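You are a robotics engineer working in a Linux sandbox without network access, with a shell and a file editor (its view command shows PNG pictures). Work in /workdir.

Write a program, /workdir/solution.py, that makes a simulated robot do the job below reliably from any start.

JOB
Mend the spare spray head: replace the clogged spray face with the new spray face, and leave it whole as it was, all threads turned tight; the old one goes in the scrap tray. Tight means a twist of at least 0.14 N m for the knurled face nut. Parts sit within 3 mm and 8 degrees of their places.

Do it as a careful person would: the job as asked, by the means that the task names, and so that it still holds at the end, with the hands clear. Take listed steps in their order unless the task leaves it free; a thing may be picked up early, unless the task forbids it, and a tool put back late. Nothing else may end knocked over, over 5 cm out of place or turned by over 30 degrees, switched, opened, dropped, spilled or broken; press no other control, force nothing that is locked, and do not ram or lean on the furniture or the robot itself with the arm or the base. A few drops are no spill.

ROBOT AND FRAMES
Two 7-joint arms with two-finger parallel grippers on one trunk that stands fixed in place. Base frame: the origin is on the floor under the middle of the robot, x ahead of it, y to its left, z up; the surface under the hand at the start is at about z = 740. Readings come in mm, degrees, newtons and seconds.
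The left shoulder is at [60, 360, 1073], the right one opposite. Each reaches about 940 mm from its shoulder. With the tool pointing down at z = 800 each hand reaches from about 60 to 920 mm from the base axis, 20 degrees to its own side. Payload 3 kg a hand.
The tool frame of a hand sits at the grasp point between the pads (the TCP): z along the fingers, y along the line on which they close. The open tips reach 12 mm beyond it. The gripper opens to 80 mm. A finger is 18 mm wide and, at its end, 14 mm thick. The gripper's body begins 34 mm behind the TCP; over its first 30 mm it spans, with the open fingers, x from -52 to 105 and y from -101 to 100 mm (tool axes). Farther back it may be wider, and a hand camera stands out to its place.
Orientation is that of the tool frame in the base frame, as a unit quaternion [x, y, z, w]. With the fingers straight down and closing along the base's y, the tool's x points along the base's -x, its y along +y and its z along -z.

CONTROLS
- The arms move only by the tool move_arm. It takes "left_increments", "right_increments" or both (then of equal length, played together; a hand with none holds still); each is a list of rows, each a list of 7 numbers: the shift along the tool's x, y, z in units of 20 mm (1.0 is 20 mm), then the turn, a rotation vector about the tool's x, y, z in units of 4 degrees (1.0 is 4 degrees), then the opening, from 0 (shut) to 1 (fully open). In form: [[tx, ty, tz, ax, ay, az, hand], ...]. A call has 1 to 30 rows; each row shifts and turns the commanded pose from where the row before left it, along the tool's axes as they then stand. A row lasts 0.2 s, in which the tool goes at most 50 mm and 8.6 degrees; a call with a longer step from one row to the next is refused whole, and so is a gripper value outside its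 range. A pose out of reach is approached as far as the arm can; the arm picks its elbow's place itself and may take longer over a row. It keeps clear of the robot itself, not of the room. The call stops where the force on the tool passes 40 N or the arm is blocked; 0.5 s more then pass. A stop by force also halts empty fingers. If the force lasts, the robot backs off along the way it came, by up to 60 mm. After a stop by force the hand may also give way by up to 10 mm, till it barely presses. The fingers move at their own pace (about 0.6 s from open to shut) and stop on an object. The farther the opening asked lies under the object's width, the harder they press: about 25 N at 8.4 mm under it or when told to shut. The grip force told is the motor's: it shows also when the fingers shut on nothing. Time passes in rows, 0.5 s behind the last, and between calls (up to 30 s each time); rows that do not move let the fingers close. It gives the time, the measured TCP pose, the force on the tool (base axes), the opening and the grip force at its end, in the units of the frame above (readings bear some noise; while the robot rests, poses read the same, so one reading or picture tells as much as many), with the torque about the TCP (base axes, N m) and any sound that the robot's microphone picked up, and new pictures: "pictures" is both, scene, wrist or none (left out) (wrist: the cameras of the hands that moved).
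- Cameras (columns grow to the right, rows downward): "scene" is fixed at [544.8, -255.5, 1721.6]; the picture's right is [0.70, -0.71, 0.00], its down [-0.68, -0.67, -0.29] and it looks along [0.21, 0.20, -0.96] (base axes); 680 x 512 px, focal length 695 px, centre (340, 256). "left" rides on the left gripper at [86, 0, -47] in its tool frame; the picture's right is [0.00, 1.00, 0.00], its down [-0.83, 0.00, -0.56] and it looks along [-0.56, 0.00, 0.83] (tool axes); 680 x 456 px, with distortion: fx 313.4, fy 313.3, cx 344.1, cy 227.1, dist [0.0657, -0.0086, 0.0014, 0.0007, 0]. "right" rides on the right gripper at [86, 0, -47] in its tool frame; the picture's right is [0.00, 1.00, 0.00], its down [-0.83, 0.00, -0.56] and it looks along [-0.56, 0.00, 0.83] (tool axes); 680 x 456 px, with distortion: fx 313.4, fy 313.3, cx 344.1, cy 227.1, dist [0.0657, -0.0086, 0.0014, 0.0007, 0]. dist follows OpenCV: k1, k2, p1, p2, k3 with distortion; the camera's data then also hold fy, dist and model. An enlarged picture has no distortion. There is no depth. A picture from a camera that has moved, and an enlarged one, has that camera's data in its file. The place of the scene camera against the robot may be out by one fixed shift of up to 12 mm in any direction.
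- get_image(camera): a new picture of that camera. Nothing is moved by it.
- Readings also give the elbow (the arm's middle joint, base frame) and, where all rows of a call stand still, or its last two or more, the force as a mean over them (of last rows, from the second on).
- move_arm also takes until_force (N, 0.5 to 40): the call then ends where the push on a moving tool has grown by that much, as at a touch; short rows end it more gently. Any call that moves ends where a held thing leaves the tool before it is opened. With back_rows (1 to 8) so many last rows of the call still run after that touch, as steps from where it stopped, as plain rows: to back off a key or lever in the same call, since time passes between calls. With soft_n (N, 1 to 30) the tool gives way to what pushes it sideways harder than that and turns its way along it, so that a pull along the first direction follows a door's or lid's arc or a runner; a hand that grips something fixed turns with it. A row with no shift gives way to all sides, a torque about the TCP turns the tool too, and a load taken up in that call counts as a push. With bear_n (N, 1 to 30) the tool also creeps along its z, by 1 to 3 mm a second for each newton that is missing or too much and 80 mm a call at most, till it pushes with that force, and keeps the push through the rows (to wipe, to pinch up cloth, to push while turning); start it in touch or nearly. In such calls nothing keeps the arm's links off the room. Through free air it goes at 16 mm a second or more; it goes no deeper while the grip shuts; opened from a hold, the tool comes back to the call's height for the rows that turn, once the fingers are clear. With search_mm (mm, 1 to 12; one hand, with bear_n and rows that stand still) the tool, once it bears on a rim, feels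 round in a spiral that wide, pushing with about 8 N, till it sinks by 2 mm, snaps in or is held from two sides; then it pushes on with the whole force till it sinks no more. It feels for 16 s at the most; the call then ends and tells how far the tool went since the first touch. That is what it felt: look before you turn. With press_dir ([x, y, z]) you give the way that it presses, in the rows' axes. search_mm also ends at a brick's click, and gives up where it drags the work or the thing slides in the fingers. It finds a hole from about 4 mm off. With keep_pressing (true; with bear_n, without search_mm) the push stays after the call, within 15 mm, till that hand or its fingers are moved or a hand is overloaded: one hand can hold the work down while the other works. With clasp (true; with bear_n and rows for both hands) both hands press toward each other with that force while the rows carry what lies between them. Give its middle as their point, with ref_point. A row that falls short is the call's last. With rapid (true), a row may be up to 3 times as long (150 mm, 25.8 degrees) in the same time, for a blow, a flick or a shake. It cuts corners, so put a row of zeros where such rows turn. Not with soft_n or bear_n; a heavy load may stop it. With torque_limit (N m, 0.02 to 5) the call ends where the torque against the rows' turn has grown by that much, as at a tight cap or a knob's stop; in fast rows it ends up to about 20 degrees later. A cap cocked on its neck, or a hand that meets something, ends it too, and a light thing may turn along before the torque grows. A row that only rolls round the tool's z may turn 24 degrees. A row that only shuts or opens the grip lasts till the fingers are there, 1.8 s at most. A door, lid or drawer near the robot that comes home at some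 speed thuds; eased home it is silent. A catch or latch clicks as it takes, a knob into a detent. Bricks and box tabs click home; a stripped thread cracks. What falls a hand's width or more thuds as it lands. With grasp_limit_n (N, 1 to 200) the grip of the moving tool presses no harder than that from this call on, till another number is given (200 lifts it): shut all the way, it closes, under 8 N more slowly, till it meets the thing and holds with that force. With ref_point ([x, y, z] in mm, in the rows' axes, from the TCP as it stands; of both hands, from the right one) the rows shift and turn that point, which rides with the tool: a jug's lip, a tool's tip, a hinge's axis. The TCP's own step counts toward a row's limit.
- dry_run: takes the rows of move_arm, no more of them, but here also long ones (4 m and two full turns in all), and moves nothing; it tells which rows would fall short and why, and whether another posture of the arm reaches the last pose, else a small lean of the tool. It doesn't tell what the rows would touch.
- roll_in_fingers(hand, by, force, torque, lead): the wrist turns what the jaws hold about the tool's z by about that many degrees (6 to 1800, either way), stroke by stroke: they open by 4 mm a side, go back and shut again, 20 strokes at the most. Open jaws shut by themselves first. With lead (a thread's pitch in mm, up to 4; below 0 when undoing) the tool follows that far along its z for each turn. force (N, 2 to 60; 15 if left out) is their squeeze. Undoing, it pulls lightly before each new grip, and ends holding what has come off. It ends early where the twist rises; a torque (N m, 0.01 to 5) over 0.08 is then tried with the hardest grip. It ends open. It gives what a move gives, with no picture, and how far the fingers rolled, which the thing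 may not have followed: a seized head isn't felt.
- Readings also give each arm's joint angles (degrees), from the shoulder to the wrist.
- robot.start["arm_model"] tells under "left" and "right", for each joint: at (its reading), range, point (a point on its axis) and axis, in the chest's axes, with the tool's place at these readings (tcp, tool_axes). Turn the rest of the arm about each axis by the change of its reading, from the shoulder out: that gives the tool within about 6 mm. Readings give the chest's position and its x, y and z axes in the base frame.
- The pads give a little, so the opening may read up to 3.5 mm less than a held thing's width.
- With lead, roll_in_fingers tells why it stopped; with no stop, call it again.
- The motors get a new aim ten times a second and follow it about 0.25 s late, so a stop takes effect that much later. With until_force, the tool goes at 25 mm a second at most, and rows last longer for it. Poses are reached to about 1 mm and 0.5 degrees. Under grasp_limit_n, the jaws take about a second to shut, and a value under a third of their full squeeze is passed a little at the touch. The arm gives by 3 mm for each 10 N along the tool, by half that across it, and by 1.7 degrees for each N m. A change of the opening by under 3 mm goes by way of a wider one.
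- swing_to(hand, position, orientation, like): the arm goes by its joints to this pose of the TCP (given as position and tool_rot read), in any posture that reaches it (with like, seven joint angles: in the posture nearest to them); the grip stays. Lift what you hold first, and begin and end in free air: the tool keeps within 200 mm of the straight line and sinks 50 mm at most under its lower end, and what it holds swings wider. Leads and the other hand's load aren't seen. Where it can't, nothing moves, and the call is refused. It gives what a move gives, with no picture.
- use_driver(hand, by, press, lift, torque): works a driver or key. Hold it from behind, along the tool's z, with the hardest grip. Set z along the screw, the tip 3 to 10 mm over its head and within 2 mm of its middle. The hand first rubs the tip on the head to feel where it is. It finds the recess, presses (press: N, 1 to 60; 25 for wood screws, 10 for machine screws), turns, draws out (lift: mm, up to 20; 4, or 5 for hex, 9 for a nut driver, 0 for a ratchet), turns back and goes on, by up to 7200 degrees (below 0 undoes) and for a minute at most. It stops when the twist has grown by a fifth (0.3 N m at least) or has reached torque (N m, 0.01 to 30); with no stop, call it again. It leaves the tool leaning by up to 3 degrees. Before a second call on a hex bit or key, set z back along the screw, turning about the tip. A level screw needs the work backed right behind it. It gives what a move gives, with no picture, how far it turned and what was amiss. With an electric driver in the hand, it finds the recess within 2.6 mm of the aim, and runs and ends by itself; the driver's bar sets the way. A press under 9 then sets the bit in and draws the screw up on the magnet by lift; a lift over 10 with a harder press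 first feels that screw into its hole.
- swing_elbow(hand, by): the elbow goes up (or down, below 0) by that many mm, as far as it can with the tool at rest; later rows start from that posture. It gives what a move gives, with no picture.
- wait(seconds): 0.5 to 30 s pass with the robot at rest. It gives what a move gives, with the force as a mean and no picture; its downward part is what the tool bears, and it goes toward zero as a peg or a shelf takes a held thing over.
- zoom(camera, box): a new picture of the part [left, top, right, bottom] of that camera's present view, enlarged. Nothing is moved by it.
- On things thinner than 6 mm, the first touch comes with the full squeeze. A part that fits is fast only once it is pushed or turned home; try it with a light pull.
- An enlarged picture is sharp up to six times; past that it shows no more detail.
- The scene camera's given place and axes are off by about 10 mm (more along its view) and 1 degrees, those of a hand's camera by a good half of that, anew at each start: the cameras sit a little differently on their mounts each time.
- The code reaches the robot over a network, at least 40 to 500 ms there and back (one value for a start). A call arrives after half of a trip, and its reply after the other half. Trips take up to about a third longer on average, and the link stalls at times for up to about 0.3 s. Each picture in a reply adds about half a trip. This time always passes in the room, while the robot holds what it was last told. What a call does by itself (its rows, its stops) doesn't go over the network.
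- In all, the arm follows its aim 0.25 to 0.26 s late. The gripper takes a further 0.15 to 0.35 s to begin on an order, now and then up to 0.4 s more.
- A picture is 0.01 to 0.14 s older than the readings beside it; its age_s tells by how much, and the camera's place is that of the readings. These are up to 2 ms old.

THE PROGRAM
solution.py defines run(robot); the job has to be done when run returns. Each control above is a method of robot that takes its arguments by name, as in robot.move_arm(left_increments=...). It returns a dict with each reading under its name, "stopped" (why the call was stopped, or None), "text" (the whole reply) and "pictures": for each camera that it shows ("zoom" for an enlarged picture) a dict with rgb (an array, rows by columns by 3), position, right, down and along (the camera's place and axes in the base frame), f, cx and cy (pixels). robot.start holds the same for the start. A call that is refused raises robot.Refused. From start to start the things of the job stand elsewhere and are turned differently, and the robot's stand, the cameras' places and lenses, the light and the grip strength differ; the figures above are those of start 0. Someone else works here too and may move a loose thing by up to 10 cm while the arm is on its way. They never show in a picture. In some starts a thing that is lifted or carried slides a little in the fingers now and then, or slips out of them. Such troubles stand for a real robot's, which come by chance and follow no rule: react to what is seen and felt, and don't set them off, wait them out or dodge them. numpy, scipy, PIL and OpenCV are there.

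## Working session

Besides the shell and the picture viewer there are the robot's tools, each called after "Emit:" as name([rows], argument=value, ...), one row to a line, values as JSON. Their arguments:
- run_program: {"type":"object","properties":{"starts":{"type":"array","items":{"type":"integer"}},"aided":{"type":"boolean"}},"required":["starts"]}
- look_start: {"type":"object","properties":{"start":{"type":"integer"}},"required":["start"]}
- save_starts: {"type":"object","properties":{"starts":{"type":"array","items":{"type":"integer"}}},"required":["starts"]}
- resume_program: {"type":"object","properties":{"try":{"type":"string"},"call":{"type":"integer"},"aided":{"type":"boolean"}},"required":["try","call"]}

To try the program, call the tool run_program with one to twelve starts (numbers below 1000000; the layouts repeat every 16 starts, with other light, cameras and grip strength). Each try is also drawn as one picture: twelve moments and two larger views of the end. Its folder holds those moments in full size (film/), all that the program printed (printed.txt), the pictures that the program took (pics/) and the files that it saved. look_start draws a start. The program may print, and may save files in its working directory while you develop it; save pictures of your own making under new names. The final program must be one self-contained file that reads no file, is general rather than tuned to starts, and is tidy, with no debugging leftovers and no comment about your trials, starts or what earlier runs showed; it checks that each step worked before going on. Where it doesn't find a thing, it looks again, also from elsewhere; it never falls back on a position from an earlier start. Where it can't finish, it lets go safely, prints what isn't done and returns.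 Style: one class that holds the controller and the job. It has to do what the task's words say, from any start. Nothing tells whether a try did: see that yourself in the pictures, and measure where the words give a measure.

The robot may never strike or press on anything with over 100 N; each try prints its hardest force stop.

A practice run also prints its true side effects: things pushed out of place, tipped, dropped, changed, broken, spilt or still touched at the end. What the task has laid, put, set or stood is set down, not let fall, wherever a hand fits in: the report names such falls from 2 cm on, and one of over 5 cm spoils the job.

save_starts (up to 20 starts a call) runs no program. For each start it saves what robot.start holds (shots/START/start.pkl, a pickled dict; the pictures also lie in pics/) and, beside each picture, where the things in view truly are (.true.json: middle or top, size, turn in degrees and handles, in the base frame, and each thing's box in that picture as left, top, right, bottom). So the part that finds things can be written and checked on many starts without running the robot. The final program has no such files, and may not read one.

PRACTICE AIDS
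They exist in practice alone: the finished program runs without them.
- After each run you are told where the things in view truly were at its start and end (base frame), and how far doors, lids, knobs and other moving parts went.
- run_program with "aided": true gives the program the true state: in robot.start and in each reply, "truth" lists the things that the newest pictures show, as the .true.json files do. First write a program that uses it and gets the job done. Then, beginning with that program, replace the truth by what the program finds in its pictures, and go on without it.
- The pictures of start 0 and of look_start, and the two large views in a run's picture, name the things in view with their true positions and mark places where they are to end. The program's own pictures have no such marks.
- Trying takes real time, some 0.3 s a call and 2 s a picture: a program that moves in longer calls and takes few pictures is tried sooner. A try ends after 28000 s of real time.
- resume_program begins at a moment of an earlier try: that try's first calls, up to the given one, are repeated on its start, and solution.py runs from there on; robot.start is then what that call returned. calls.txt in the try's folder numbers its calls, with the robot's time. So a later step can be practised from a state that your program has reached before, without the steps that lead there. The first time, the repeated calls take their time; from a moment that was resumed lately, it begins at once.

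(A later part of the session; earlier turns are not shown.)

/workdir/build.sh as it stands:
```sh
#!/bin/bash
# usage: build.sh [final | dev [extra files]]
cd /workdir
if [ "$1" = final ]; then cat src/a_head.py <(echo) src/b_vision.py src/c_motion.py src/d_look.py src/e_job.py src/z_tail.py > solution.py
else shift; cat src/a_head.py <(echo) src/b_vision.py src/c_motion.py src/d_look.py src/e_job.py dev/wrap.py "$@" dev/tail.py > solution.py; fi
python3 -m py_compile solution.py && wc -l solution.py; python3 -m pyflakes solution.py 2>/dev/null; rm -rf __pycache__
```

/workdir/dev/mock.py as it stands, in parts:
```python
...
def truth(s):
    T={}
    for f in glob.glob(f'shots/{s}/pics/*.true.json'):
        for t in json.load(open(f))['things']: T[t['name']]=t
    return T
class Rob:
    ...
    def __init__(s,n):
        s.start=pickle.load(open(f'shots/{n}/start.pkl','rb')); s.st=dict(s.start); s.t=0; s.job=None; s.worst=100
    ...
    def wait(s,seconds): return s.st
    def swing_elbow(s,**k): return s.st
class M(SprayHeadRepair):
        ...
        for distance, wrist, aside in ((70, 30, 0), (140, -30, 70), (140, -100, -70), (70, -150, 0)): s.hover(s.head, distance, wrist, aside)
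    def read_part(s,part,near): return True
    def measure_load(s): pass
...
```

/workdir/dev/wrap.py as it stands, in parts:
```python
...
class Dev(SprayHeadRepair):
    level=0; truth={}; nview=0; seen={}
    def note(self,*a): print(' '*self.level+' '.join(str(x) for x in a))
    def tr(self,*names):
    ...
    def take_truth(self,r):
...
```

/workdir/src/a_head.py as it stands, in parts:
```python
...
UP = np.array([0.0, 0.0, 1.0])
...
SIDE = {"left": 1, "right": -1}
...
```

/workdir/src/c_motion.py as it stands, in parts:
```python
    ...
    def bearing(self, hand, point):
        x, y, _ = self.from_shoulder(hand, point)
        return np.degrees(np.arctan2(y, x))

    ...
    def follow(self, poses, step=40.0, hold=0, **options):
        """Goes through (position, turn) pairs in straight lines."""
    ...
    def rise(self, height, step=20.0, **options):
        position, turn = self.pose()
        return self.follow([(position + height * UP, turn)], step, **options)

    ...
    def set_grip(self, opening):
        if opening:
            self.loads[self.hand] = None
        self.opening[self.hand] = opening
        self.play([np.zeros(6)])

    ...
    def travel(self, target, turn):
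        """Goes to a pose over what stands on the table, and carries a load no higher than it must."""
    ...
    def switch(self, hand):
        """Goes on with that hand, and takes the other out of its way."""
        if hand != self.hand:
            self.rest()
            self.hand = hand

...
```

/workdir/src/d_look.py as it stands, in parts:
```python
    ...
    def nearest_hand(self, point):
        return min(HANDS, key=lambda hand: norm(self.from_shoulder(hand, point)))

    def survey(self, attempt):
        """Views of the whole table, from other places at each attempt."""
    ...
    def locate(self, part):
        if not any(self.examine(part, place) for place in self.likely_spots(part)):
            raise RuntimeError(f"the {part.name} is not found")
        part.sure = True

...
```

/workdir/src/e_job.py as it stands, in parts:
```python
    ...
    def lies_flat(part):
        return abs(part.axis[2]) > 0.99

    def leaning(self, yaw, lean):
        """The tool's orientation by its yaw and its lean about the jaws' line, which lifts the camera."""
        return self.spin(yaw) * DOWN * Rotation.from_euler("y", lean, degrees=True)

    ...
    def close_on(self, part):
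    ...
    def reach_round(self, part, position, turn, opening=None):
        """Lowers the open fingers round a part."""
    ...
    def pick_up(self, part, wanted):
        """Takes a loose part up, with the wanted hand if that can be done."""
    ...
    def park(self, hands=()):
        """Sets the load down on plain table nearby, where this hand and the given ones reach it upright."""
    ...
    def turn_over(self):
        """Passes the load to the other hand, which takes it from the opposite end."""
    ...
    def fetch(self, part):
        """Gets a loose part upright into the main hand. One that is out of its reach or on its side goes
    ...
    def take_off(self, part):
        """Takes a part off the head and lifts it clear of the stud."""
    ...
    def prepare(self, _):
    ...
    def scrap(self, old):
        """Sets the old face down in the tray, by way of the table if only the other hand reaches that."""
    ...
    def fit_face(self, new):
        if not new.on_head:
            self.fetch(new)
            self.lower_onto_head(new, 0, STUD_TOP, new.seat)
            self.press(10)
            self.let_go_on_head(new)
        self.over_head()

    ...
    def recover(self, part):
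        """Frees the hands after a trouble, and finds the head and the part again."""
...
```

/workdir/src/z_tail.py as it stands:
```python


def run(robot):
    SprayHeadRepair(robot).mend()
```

View /tmp/a.png

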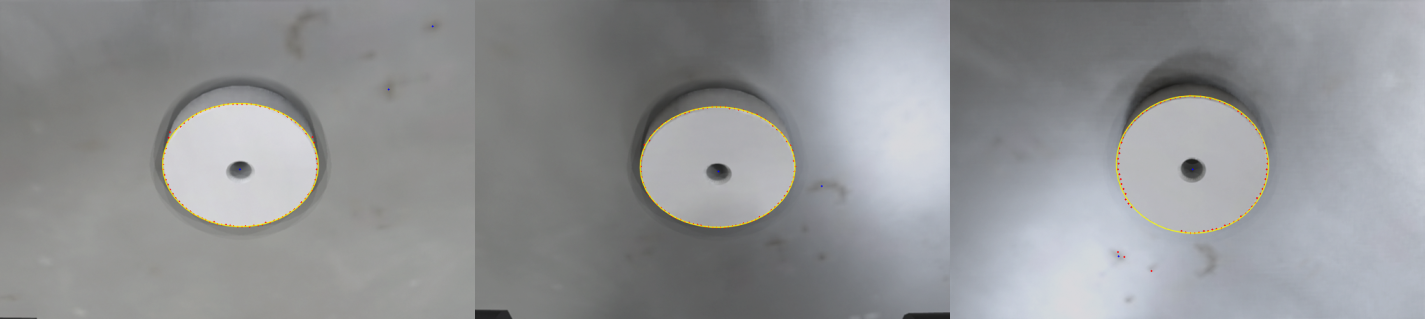

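```bash
cd /workdir && python3 - <<'E'
p='/workdir/dev/wrap.py'; s=open(p).read()
s=s.replace('''    def note(self''','''    def __init__(self,robot):
        me=self
        class P:
            def __getattr__(_,n):
                f=getattr(robot,n)
                if n not in('zoom','get_image','swing_to'): return f
                def g(**k):
                    r=f(**k); me.take_truth(r)
                    if n=='swing_to': me.note('SWING',r['time'],r[k['hand']+'_joint angles'],r['stopped'])
                    return r
                return g
        super().__init__(P())
    def note(self''',1)
open(p,'w').write(s)
E
cat > dev/exp_flip.py <<'E'

_ex=Dev.examine
def _examine(self,part,near):
    r=_ex(self,part,near); t=self.truth.get(part.name)
    if r and t and self.lies_flat(part) and not part.is_face: part.axis=UP*(1 if t['tilt']<90 else -1)
    return r
Dev.examine=_examine
def _mend(self):
    self.prepare(None)
    def flip(part):
        self.turn_over(); self.park(); part.sure=False; self.locate(part)
    def lay(part):
        # practice only: lay the part on its side
        self.switch(self.nearest_hand(part.at)); g=self.leaning(self.bearing(self.hand,part.at)-SIDE[self.hand]*45,-22); at=part.at.copy()
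        self.opening[self.hand]=80; self.travel(at+70*UP,g); self.reach_round(part,np.r_[at[:2],757],g); self.close_on(part); self.rise(40)
        g=g*Rotation.from_euler('y',22+(55 if part.radius>20 else 44),degrees=True)
        self.follow([(np.r_[at[:2],800],g)],10); self.follow([(np.r_[at[:2],755],g)],3,until_force=3); self.set_grip(80); self.rise(60)
        part.sure=False
    def guard(f):
        try: f()
        except (LookupError,RuntimeError) as e: self.note('FAIL',e,_tb.format_exc()[-600:]); self.recover(None)
    for part in (self.nut,self.ring):
        self.take_off(part)
        guard(lambda:(flip(part),lay(part),self.fetch(part),self.park(),self.locate(part)))
    self.take_off(self.old); guard(lambda:(flip(self.old),self.scrap(self.old)))
    guard(lambda:(self.pick_up(self.new,self.main),flip(self.new),self.survey(0),self.fit_face(self.new)))
Dev.mend=_mend
E
python3 - <<'E'
p='/workdir/dev/mock.py'; s=open(p).read()
s=s.replace("def read_part(s,part,near): return True","def read_part(s,part): return True").replace("def swing_elbow","def swing_to")
open(p,'w').write(s)
E
python3 dev/mock.py 6 2>&1 | cut -c1-150; ./build.sh dev dev/exp_flip.py
```

```text
start 6 [655.0, 52.0, 824.0]
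  put brass left [700. 240. 763.] room 20
  put green left [660. 440. 756.] room 20
  put tan left [ 580. -200.  754.] room 20
  grasp tan right [ 580. -200.  754.] lean 0 wrist 17 room 20 cpu 0.3
  put tan right [ 745. -184.  758.] room 10
  grasp white right [778.  32. 756.] lean 15 wrist -141 room 16 cpu 1.6
  put white right [ 580. -200.  756.] room 20
  grasp white left [ 580. -200.  754.] lean 0 wrist 27 room 20 cpu 0.3
  grasp green left [660. 440. 756.] lean 0 wrist -48 room 20 cpu 0.2
  grasp brass left [700. 240. 763.] lean 0 wrist -49 room 20 cpu 0.3
  main left sim 321 cpu 16
1463 solution.py
```

Emit:
run_program(starts=[6,12], aided=true)

```text
start 6: the program ran to its end; ended at 574 s after 260 calls; force stops 0; side effects: none; picture: runs/013_start6/film.png
truly, at the start (base frame, mm): spare spray valve middle [654.0, 12.0, 791.0], turned -92.0 degrees; new spray face middle [776.0, 39.0, 746.0], turned 25.0 degrees; bumper ring middle [655.0, 52.0, 820.0], turned -92.0 degrees; knurled face nut middle [655.0, 52.0, 840.0], turned -92.0 degrees; clogged spray face middle [655.0, 52.0, 824.0], turned -92.0 degrees; scrap top [743.0, -183.0, 744.0], turned -97.0 degrees; scrap tray middle [743.0, -183.0, 756.0], turned -97.0 degrees; spare parts pan middle [705.0, 250.0, 747.0], turned -90.0 degrees
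truly, at the end (base frame, mm): spare spray valve middle [653.0, 12.0, 791.0], turned -92.0 degrees; new spray face middle [539.0, -260.0, 746.0], turned 141.0 degrees; bumper ring middle [512.0, 16.0, 769.0], turned -176.0 degrees; knurled face nut middle [500.0, -161.0, 750.0], turned 55.0 degrees; clogged spray face middle [503.0, 159.0, 746.0], turned 18.0 degrees; scrap top [743.0, -183.0, 744.0], turned -97.0 degrees; scrap tray middle [743.0, -183.0, 756.0], turned -97.0 degrees; blue tape gun middle [664.0, 745.0, 769.0], turned 5.0 degrees; spare parts pan middle [705.0, 250.0, 747.0], turned -90.0 degrees
2.3 g0.1 j-30,133,47,23,68 el1294  
  . t547 n3 r 538.6,-260.8,805.0 e0.2,0.2,-90 F0.1,1.4,-0.7 Tz0.01 o62.3 g0.1 j-38,137,38,27,74 el1326  
 < set_down True  cpu0.1
> locate new spray face
 > examine new spray face [539.2, -260.4, 746.0]
  > hover [539.2, -260.4, 746.0] 115 15.00
   . t550 n13 r 539.8,-261.2,859.6 e-0.0,-0.1,-3 F0.3,-0.5,-0.4 Tz0.0 o80.0 g0.1 j-30,139,14,29,5 el1361  
  view 32
  > hover [540.0, -260.3, 746.0] 115 -105.00
   . t554 n17 r 541.0,-260.5,861.4 e0.0,0.3,116 F0.4,-0.5,-0.1 Tz0.01 o80.0 g0.1 j-13,139,6,29,-109 el1365  
  view 33
  > fit_outline new spray face [[{hand=right},arr],[{hand=right},arr]] [539.3, -259.8, 748.1] [-0.0, -0.0, -1.0] [10,10,10,60]
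  < fit_outline {at=[538.7, -260.2, 745.2] axis=[0.0, 0.0, -1.0] fit=0.98 miss=0.15}  cpu0.2
 < examine True [538.7, -260.2, 746.0][-0.0, -0.0, -1.0] true new spray[539, -260, 746]y141t180 cpu0.7
> survey 0
 . t559 n17 r 497.9,-169.1,1118.6 e-0.2,-0.2,-0 F0.0,0.6,-0.2 Tz0.0 o80.0 g0.0 j-5,127,-2,67,25 el1401  
 view 34
 . t563 n13 r 471.9,-517.6,999.7 e0.5,0.0,0 F-0.3,0.1,-0.4 Tz0.03 o80.0 g0.1 j-33,144,-10,49,-14 el1394  
 . t566 n14 l 499.3,170.7,1121.5 e0.1,-0.0,0 F0.2,-0.7,0.9 Tz0.01 o80.4 g0.1 j16,126,4,68,20 el1403  
 view 35
< survey [{hand=right},{hand=left}]  cpu0.2
> fit_face new spray face
 > fetch new spray face
  > pick_up new spray face right
   > plan_grasp new spray face right
   < plan_grasp {hand=right position=[538.7, -260.2, 753.6] room=20}  cpu0.3
   . t570 n13 l 470.7,519.4,998.1 e0.1,-0.0,-0 F0.8,0.0,0.2 Tz0.01 o80.4 g0.1 j-11,144,-3,48,-19 el1400  
   . t573 n11 r 540.4,-262.7,812.3 e-0.1,0.4,60 F-0.4,0.8,0.0 Tz0.0 o80.0 g0.1 j-16,138,14,23,-59 el1342  
   > read_part new spray face
    view 36
FAIL index 455 is out of bounds for axis 0 with size 455  line 1419, in g
    try: r=f(self,*a,**k)
           ~^^^^^^^^^^^^^
  File "solution.py", line 846, in read_part
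    border = self.border(view, part, part.at)
  File "solution.py", line 416, in border
    return self.plain_rim(view, part, near)
           ~~~~~~~~~~~~~~^^^^^^^^^^^^^^^^^^
  File "solution.py", line 408, in plain_rim
    red, _, blue = np.median(view.rgb[tuple(np.clip(pixels[:, 8].T[::-1].astype(int), 0, 455))], axis=0)
                             ~~~~~~~~^^^^^^^^^^^^^^^^^^^^^^^^^^^^^^^^^^^^^^^^^^^^^^^^^^^^^^^^^^
IndexError: index 455 is out of bounds for axis 0 with size 455

> recover None
 . t574 n2 l 470.3,520.1,1000.4 e0.1,-0.0,0 F0.3,-0.4,1.3 Tz0.0 o80.4 g0.2 j-11,144,-4,49,-19 el1401

start 12: the program ran to its end; ended at 668 s after 322 calls; force stops 0; side effects: none; picture: runs/013_start12/film.png
truly, at the start (base frame, mm): spare spray valve middle [797.0, -91.0, 791.0], turned -101.0 degrees; new spray face middle [671.0, 155.0, 746.0], turned 144.0 degrees; bumper ring middle [805.0, -52.0, 820.0], turned -101.0 degrees; knurled face nut middle [805.0, -52.0, 840.0], turned -101.0 degrees; clogged spray face middle [805.0, -52.0, 824.0], turned -101.0 degrees; scrap top [812.0, -326.0, 744.0], turned -80.0 degrees; spare parts pan middle [805.0, 150.0, 747.0], turned -90.0 degrees
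truly, at the end (base frame, mm): 
truly, parts that move: brown carton right bottom flap turns from 90 (shut) to 0 (open) degrees: -0 at the start, -0 to -0 on the way, -0 at the end
,35 el1198  
 . t641 n9 r 628.5,-19.5,916.1 e90.3,0.0,-90 F0.1,-0.1,0.4 Tz0.0 o67.9 g0.1 j58,109,68,47,35 el1190  
 > close_on new spray face
  . t643 n1 r 627.8,-19.7,916.2 e90.0,0.2,-90 F-1.1,-0.0,0.0 Tz-0.01 o47.2 g25.3 j58,110,68,46,35 el1192  
 < close_on None offset [0.1, -0.0, 8.6][-0.0, -0.0, 1.0] at [627.7, -11.1, 916.3] true  cpu0.0
 . t644 n1 l 627.0,-3.3,916.3 e-90.0,-0.5,0 F0.9,-0.2,-0.3 Tz0.03 o68.3 g0.1 j59,108,70,45,-56 el1190  
 . t646 n4 l 624.7,57.3,915.9 e-90.0,-0.5,0 F-0.5,-0.5,-0.3 Tz-0.01 o68.3 g0.1 j57,112,67,50,-55 el1205  
 . t650 n20 l 474.5,517.3,1000.0 e-0.1,-0.1,-0 F-0.5,-0.4,0.1 Tz0.03 o80.2 g0.2 j50,143,19,51,-35 el1388  
 SWING 652.7 [-23.4, -12.8, 2.2, 144.3, 0.3, 48.6, -21.6] None
> park
 > set_down {hand=right position=[600.0, -140.1, 754.7] room=20}
  . t657 n15 r 598.5,-139.9,800.2 e0.3,0.1,-70 F0.7,-0.3,0.9 Tz-0.02 o47.2 g24.7 j2,120,-1,29,93 el1302  
  . t659 n7 r 599.7,-139.5,764.3 e0.3,0.2,-70 F-0.1,-1.1,0.2 Tz0.0 o47.2 g24.9 j2,118,-1,26,93 el1279  
  . t661 n9 r 600.1,-139.7,755.0 e0.2,0.1,-70 F0.3,0.5,0.6 Tz0.01 o47.2 g24.6 j1,118,-1,25,93 el1275 stopped in row 6 (right hand): the force on the tool changed by as much as was asked; the commanded pose now lies on the row's line, as far along as t 
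  . t662 n1 r 600.1,-139.7,755.0 e0.3,0.2,-70 F0.1,0.1,-0.1 Tz0.04 o62.2 g0.1 j1,118,-1,25,93 el1275  
  . t664 n3 r 601.9,-139.9,804.5 e0.4,0.1,-70 F0.5,-0.4,-0.5 Tz-0.02 o62.2 g0.1 j1,119,-1,30,93 el1302  
 < set_down True  cpu0.1
> locate new spray face
 > examine new spray face [600.0, -139.6, 746.0]
  > hover [600.0, -139.6, 746.0] 115 15.00
   . t667 n12 r 598.4,-139.5,861.6 e-0.3,-0.0,7 F-0.6,0.8,0.0 Tz0.04 o80.3 g0.1 j16,120,-11,37,23 el1327  
  view 41
FAIL index 455 is out of bounds for axis 0 with size 455  1435, in _examine
    r=_ex(self,part,near); t=self.truth.get(part.name)
  File "solution.py", line 865, in examine
    border = self.border(view, part, near)
  File "solution.py", line 416, in border
    return self.plain_rim(view, part, near)
           ~~~~~~~~~~~~~~^^^^^^^^^^^^^^^^^^
  File "solution.py", line 408, in plain_rim
    red, _, blue = np.median(view.rgb[tuple(np.clip(pixels[:, 8].T[::-1].astype(int), 0, 455))], axis=0)
                             ~~~~~~~~^^^^^^^^^^^^^^^^^^^^^^^^^^^^^^^^^^^^^^^^^^^^^^^^^^^^^^^^^^
IndexError: index 455 is out of bounds for axis 0 with size 455

> recover None
 . t668 n2 l 470.3,520.2,1000.1 e0.2,0.1,-0 F0.5,0.3,0.5 Tz-0.05 o80.2 g0.2 j2,144,0,49,-22 el1399
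```

```bash
cd /workdir && cat > dev/brief.sh <<'E'
#!/bin/bash
# brief log: no plain moves
grep -v "^ *\. t[0-9]* n[0-9]* [lr] [^ ]* [^ ]* [^ ]* [^ ]* [^ ]* [^ ]* [^ ]* el[0-9]*  " runs/$1/printed.txt | grep -v "> hover\|> close_on\|> fit_outline\|> plan_grasp\|comes_off\|> measure_head\|stopped in row.*as much as was asked\|> likely" | sed 's/cpu[0-9.]*$//' | cut -c1-${2:-170}
E
chmod +x dev/brief.sh; dev/brief.sh 013_start6 | grep -v "< close_on None.*at \[65" | sed -n '22,260p' | grep -v "^  File\|~~\|fit_outline {.*fit=0.[0-5]"
```

```text
 > map_table [{hand=left},{hand=right}]
  > find_tray [{hand=left},{hand=right}]
  < find_tray {score=0.83 yaw=84 at=[749.0, -184.1, 740.0]}  
 < map_table None leaf{score=2.92 yaw=-13.50 at=[883.6, 79.3, 740.0]} tray{score=0.83 yaw=84 at=[749.0, -184.1, 740.0]} pan{score=0.71 yaw=0 at=[702.0, 242.0, 740.0]} 
 < likely_places [[774.0, 38.0, 746.0],[658.0, 126.0, 746.0],[708.0, 104.0, 746.0],[922.0, 258.0, 746.0]]  
> take_off knurled face nut
 > unscrew
   view 13
  < measure_head None [655.3, 51.7, 830.0][2.06, 1.03, 7.51, 0.18, -0.03, 0.69] true spare spr[654, 12, 791]y-92t0 new spray[776, 39, 746]y25t0 bumper ri[655, 52, 820]y-9
> turn_over
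 > point_across [475.3, -90.0, 915.0] 0
 > point_across [474.7, -9.6, 914.7] 90
 < close_on None offset [-0.3, -0.0, 8.9][-0.01, -0.0, 1.0] at [474.7, -9.6, 914.7] true knurled f[475, -10, 915]y-179t90 
> park
 > set_down {hand=right position=[499.9, -100.0, 759.4] room=20}
 < set_down True  
> locate knurled face nut
 > examine knurled face nut [500.6, -100.2, 750.5]
  view 14
  view 15
  < fit_outline {at=[500.1, -100.5, 751.2] axis=[0.0, 0.0, 1.0] fit=0.91 miss=0.17}  
TOP [np.float32(0.58104444), np.float32(0.98515797)]
 < examine True [500.1, -100.5, 750.5][-0.0, -0.0, -1.0] true knurled f[501, -100, 750]y-26t180 
< close_on None offset [2.2, -0.0, 6.4][0.38, 0.0, 0.93] at [500.1, -100.5, 750.5] true knurled f[500, -100, 751]y-26t180 
> fetch knurled face nut
 > locate knurled face nut
  > examine knurled face nut [499.6, -106.9, 750.5]
   view 16
   view 17
   < fit_outline {at=[501.1, -99.3, 750.4] axis=[0.25, 0.97, 0.03] fit=0.94 miss=0.21}  
   < fit_outline {at=[501.1, -99.3, 750.4] axis=[0.25, 0.97, 0.03] fit=0.94 miss=0.21}  
  < examine True [501.1, -99.3, 751.3][0.25, 0.97, 0.03] true knurled f[501, -100, 751]y-15t90 
 > pick_up knurled face nut left
  < plan_grasp {hand=left position=[500.4, -101.8, 756.5] room=20}  
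  SWING 249.7 [3.6, -14.2, -24.8, 144.3, -7.9, 48.8, -15.4] None
  > read_part knurled face nut
   view 18
   < fit_outline {at=[501.5, -99.2, 751.3] axis=[0.26, 0.97, 0.03] fit=0.82 miss=0.25}  
  < read_part True [501.5, -99.2, 751.3][0.26, 0.97, 0.03] true knurled f[501, -100, 751]y-15t90 
  < close_on None offset [-1.8, -0.0, 5.6][0.78, 0.01, 0.62] at [501.5, -99.2, 751.3] true knurled f[501, -100, 751]y-15t90 
 > park [left]
  > set_down {hand=left position=[498.3, -136.4, 758.8] room=20}
  < set_down True  
 > locate knurled face nut
  > examine knurled face nut [500.0, -140.0, 750.5]
   view 19
   view 20
   < fit_outline {at=[494.9, -132.0, 750.5] axis=[0.02, -0.0, 1.0] fit=0.93 miss=0.20}  
TOP [np.float32(0.021274567), np.float32(-0.14375234)]
  < examine True [494.9, -132.0, 750.5][0.0, 0.0, 1.0] true knurled f[495, -132, 750]y55t0 
 > pick_up knurled face nut left
  < plan_grasp {hand=left position=[494.9, -132.0, 759.0] room=20}  
  > read_part knurled face nut
   view 21
   < fit_outline {at=[494.9, -132.1, 750.5] axis=[0.0, -0.0, 1.0] fit=1.00 miss=0.09}  
  < read_part True [494.9, -132.1, 750.5][0.0, 0.0, 1.0] true knurled f[495, -132, 750]y55t0 
  < close_on None offset [-0.0, 0.0, 8.6][0.0, 0.0, -1.0] at [494.9, -132.1, 750.5] true knurled f[495, -132, 750]y55t0 
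> park
 > set_down {hand=left position=[500.0, -160.0, 759.1] room=20}
 < set_down True  
> locate knurled face nut
 > examine knurled face nut [501.0, -161.7, 750.5]
  view 22
  view 23
  < fit_outline {at=[500.4, -160.5, 750.6] axis=[0.02, -0.0, 1.0] fit=0.91 miss=0.25}  
TOP [np.float32(0.023628235), np.float32(-0.15402365)]
 < examine True [500.4, -160.5, 750.5][0.0, 0.0, 1.0] true knurled f[500, -161, 750]y55t0 
> take_off bumper ring
  view 24
 < measure_head None [654.4, 52.0, 830.0][2.06, 1.03, 7.51, 0.18, -0.03, 0.69] true spare spr[653, 12, 791]y-92t0 new spray[776, 39, 746]y25t0 bumper ri[655, 52, 820]y-92
 . t328 n5 l 653.1,52.0,831.6 e-0.1,0.1,-27 F0.6,-0.3,-0.4 Tz-0.01 o59.2 g33.2 j24,98,-22,45,13 el1258 heard: pop bumper ri[654, 51, 830]y-92t0
> turn_over
 > point_across [474.4, -90.0, 915.0] 0
 > point_across [474.6, -3.1, 914.9] 90
 < close_on None offset [-0.8, -0.0, 1.4][0.01, -0.0, 1.0] at [474.6, -3.1, 914.9] true bumper ri[475, -3, 915]y0t90 
> park
 > set_down {hand=right position=[499.3, 20.4, 755.5] room=20}
 < set_down True  
> locate bumper ring
 > examine bumper ring [499.7, 19.9, 754.0]
  view 25
  view 26
  < fit_outline {at=[499.1, 20.1, 754.9] axis=[-0.04, -0.02, 1.0] fit=0.93 miss=0.24}  
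TOP [np.float32(0.41738594), np.float32(0.67543507)]
 < examine True [499.1, 20.1, 754.0][-0.0, -0.0, -1.0] true bumper ri[500, 20, 754]y125t180 
< close_on None offset [0.8, -0.0, 3.4][0.38, -0.0, 0.93] at [499.1, 20.1, 754.0] true bumper ri[499, 20, 754]y125t180 
> fetch bumper ring
 > locate bumper ring
  > examine bumper ring [498.6, 23.4, 754.0]
   view 27
   view 28
   < fit_outline {at=[503.4, 16.7, 769.0] axis=[-0.13, 0.99, -0.01] fit=0.89 miss=0.26}  
   < fit_outline {at=[503.4, 16.7, 769.0] axis=[-0.13, 0.99, -0.01] fit=0.89 miss=0.25}  
  < examine True [503.4, 16.7, 770.1][-0.13, 0.99, -0.01] true bumper ri[503, 17, 770]y-173t90 
 > pick_up bumper ring left
  < plan_grasp {hand=left position=[503.1, 18.7, 773.6] room=14.56}  
  > read_part bumper ring
   view 29
   < fit_outline {at=[503.3, 17.3, 770.1] axis=[-0.14, 0.99, -0.01] fit=0.92 miss=0.22}  
  < read_part True [503.3, 17.3, 770.1][-0.14, 0.99, -0.01] true bumper ri[503, 17, 770]y-173t90 
  < close_on None offset [0.3, 0.0, 3.5][0.87, -0.01, -0.5] at [503.3, 17.3, 770.1] true bumper ri[503, 17, 769]y-172t90 
 > park [left]
  > set_down {hand=left position=[498.6, 17.8, 765.1] room=20}
   . t429 n16 l 506.1,19.1,813.7 e-30.0,-5.1,-83 F0.0,-0.4,0.1 Tz-0.04 o0.4 g29.5 j44,134,34,0,-90 el1298 stopped in row 2 (left hand): the held thing left the tool; the 
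FAIL the bumper ring has left the fingers  if self.load else 45):
    return self.play(rows + [np.zeros(6)] * hold, **options)
    try: return super().play(rows,**o)
    self.check_load()
    raise LookupError(f"the {part.name} has left the fingers")
LookupError: the bumper ring has left the fingers

> recover None
> take_off clogged spray face
  view 30
 < measure_head None [654.7, 51.9, 830.0][2.06, 1.03, 7.51, 0.18, -0.03, 0.69] true spare spr[653, 12, 791]y-92t0 new spray[776, 39, 746]y25t0 bumper ri[512, 16, 769]y-17
> turn_over
 > point_across [474.7, -90.0, 915.0] 0
 > point_across [475.9, -8.4, 914.1] 90
 < close_on None offset [0.7, -0.0, 7.6][0.0, 0.01, 1.0] at [475.9, -8.4, 914.1] true clogged s[476, -8, 914]y-1t90 
> park
 > set_down {hand=right position=[499.6, 159.5, 753.9] room=20}
  . t483 n53 r 498.9,158.0,797.3 e-0.3,-0.1,-130 F-0.4,0.0,0.5 Tz-0.01 o3.0 g0.0 j-4,95,3,41,-182 el1241 stopped in row 23 (right hand): the held thing left the tool; the
FAIL the clogged spray face has left the fingers f.load else 45):
    return self.play(rows + [np.zeros(6)] * hold, **options)
    try: return super().play(rows,**o)
    self.check_load()
    raise LookupError(f"the {part.name} has left the fingers")
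LookupError: the clogged spray face has left the fingers

> recover None
> pick_up new spray face left
 < plan_grasp {hand=left position=[774.0, 38.0, 753.6] room=7.85}  
 > read_part new spray face
  view 31
 < read_part True [776.3, 39.2, 746.0][0.0, 0.0, 1.0] true new spray[776, 39, 746]y25t0 
 < close_on None offset [-0.7, 0.0, 7.2][0.0, -0.0, -1.0] at [776.3, 39.2, 746.0] true new spray[776, 39, 746]y25t0 
> turn_over
 > point_across [474.7, -90.0, 915.0] 0
 > point_across [476.2, -9.0, 916.2] 90
 < close_on None offset [0.6, -0.0, 8.3][-0.0, -0.0, 1.0] at [476.2, -9.0, 916.2] true new spray[476, -9, 916]y180t90 
> park
 > set_down {hand=right position=[540.0, -260.7, 754.4] room=20}
 < set_down True  
> locate new spray face
 > examine new spray face [539.2, -260.4, 746.0]
  view 32
  view 33
  < fit_outline {at=[538.7, -260.2, 745.2] axis=[0.0, 0.0, -1.0] fit=0.98 miss=0.15}  
 < examine True [538.7, -260.2, 746.0][-0.0, -0.0, -1.0] true new spray[539, -260, 746]y141t180 
> survey 0
 view 34
 view 35
< survey [{hand=right},{hand=left}]  
> fit_face new spray face
 > fetch new spray face
  > pick_up new spray face right
   < plan_grasp {hand=right position=[538.7, -260.2, 753.6] room=20}  
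   > read_part new spray face
    view 36
FAIL index 455 is out of bounds for axis 0 with size 455  line 1419, in g
    try: r=f(self,*a,**k)
           ~^^^^^^^^^^^^^
    border = self.border(view, part, part.at)
    return self.plain_rim(view, part, near)
    red, _, blue = np.median(view.rgb[tuple(np.clip(pixels[:, 8].T[::-1].astype(int), 0, 455))], axis=0)
IndexError: index 455 is out of bounds for axis 0 with size 455

> recover None
```

```bash
cd /workdir && ls && wc -l src/*.py && cat build.sh && ls runs 2>/dev/null | tail -30
```

```text
build.sh
dev
pics
runs
shots
solution.py
src
start0
  108 src/a_head.py
  367 src/b_vision.py
  230 src/c_motion.py
  211 src/d_look.py
  446 src/e_job.py
    4 src/z_tail.py
 1366 total
#!/bin/bash
# usage: build.sh [final | dev [extra files]]
cd /workdir
if [ "$1" = final ]; then cat src/a_head.py <(echo) src/b_vision.py src/c_motion.py src/d_look.py src/e_job.py src/z_tail.py > solution.py
else shift; cat src/a_head.py <(echo) src/b_vision.py src/c_motion.py src/d_look.py src/e_job.py dev/wrap.py "$@" dev/tail.py > solution.py; fi
python3 -m py_compile solution.py && wc -l solution.py; python3 -m pyflakes solution.py 2>/dev/null; rm -rf __pycache__
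002_start2
003_start6
004_start6
005_start6
006_start1
007_start1
008_start6
009_start1
009_start6
010_start0
010_start1
010_start12
010_start5
011_start2
012_start2
013_start12
013_start6
```

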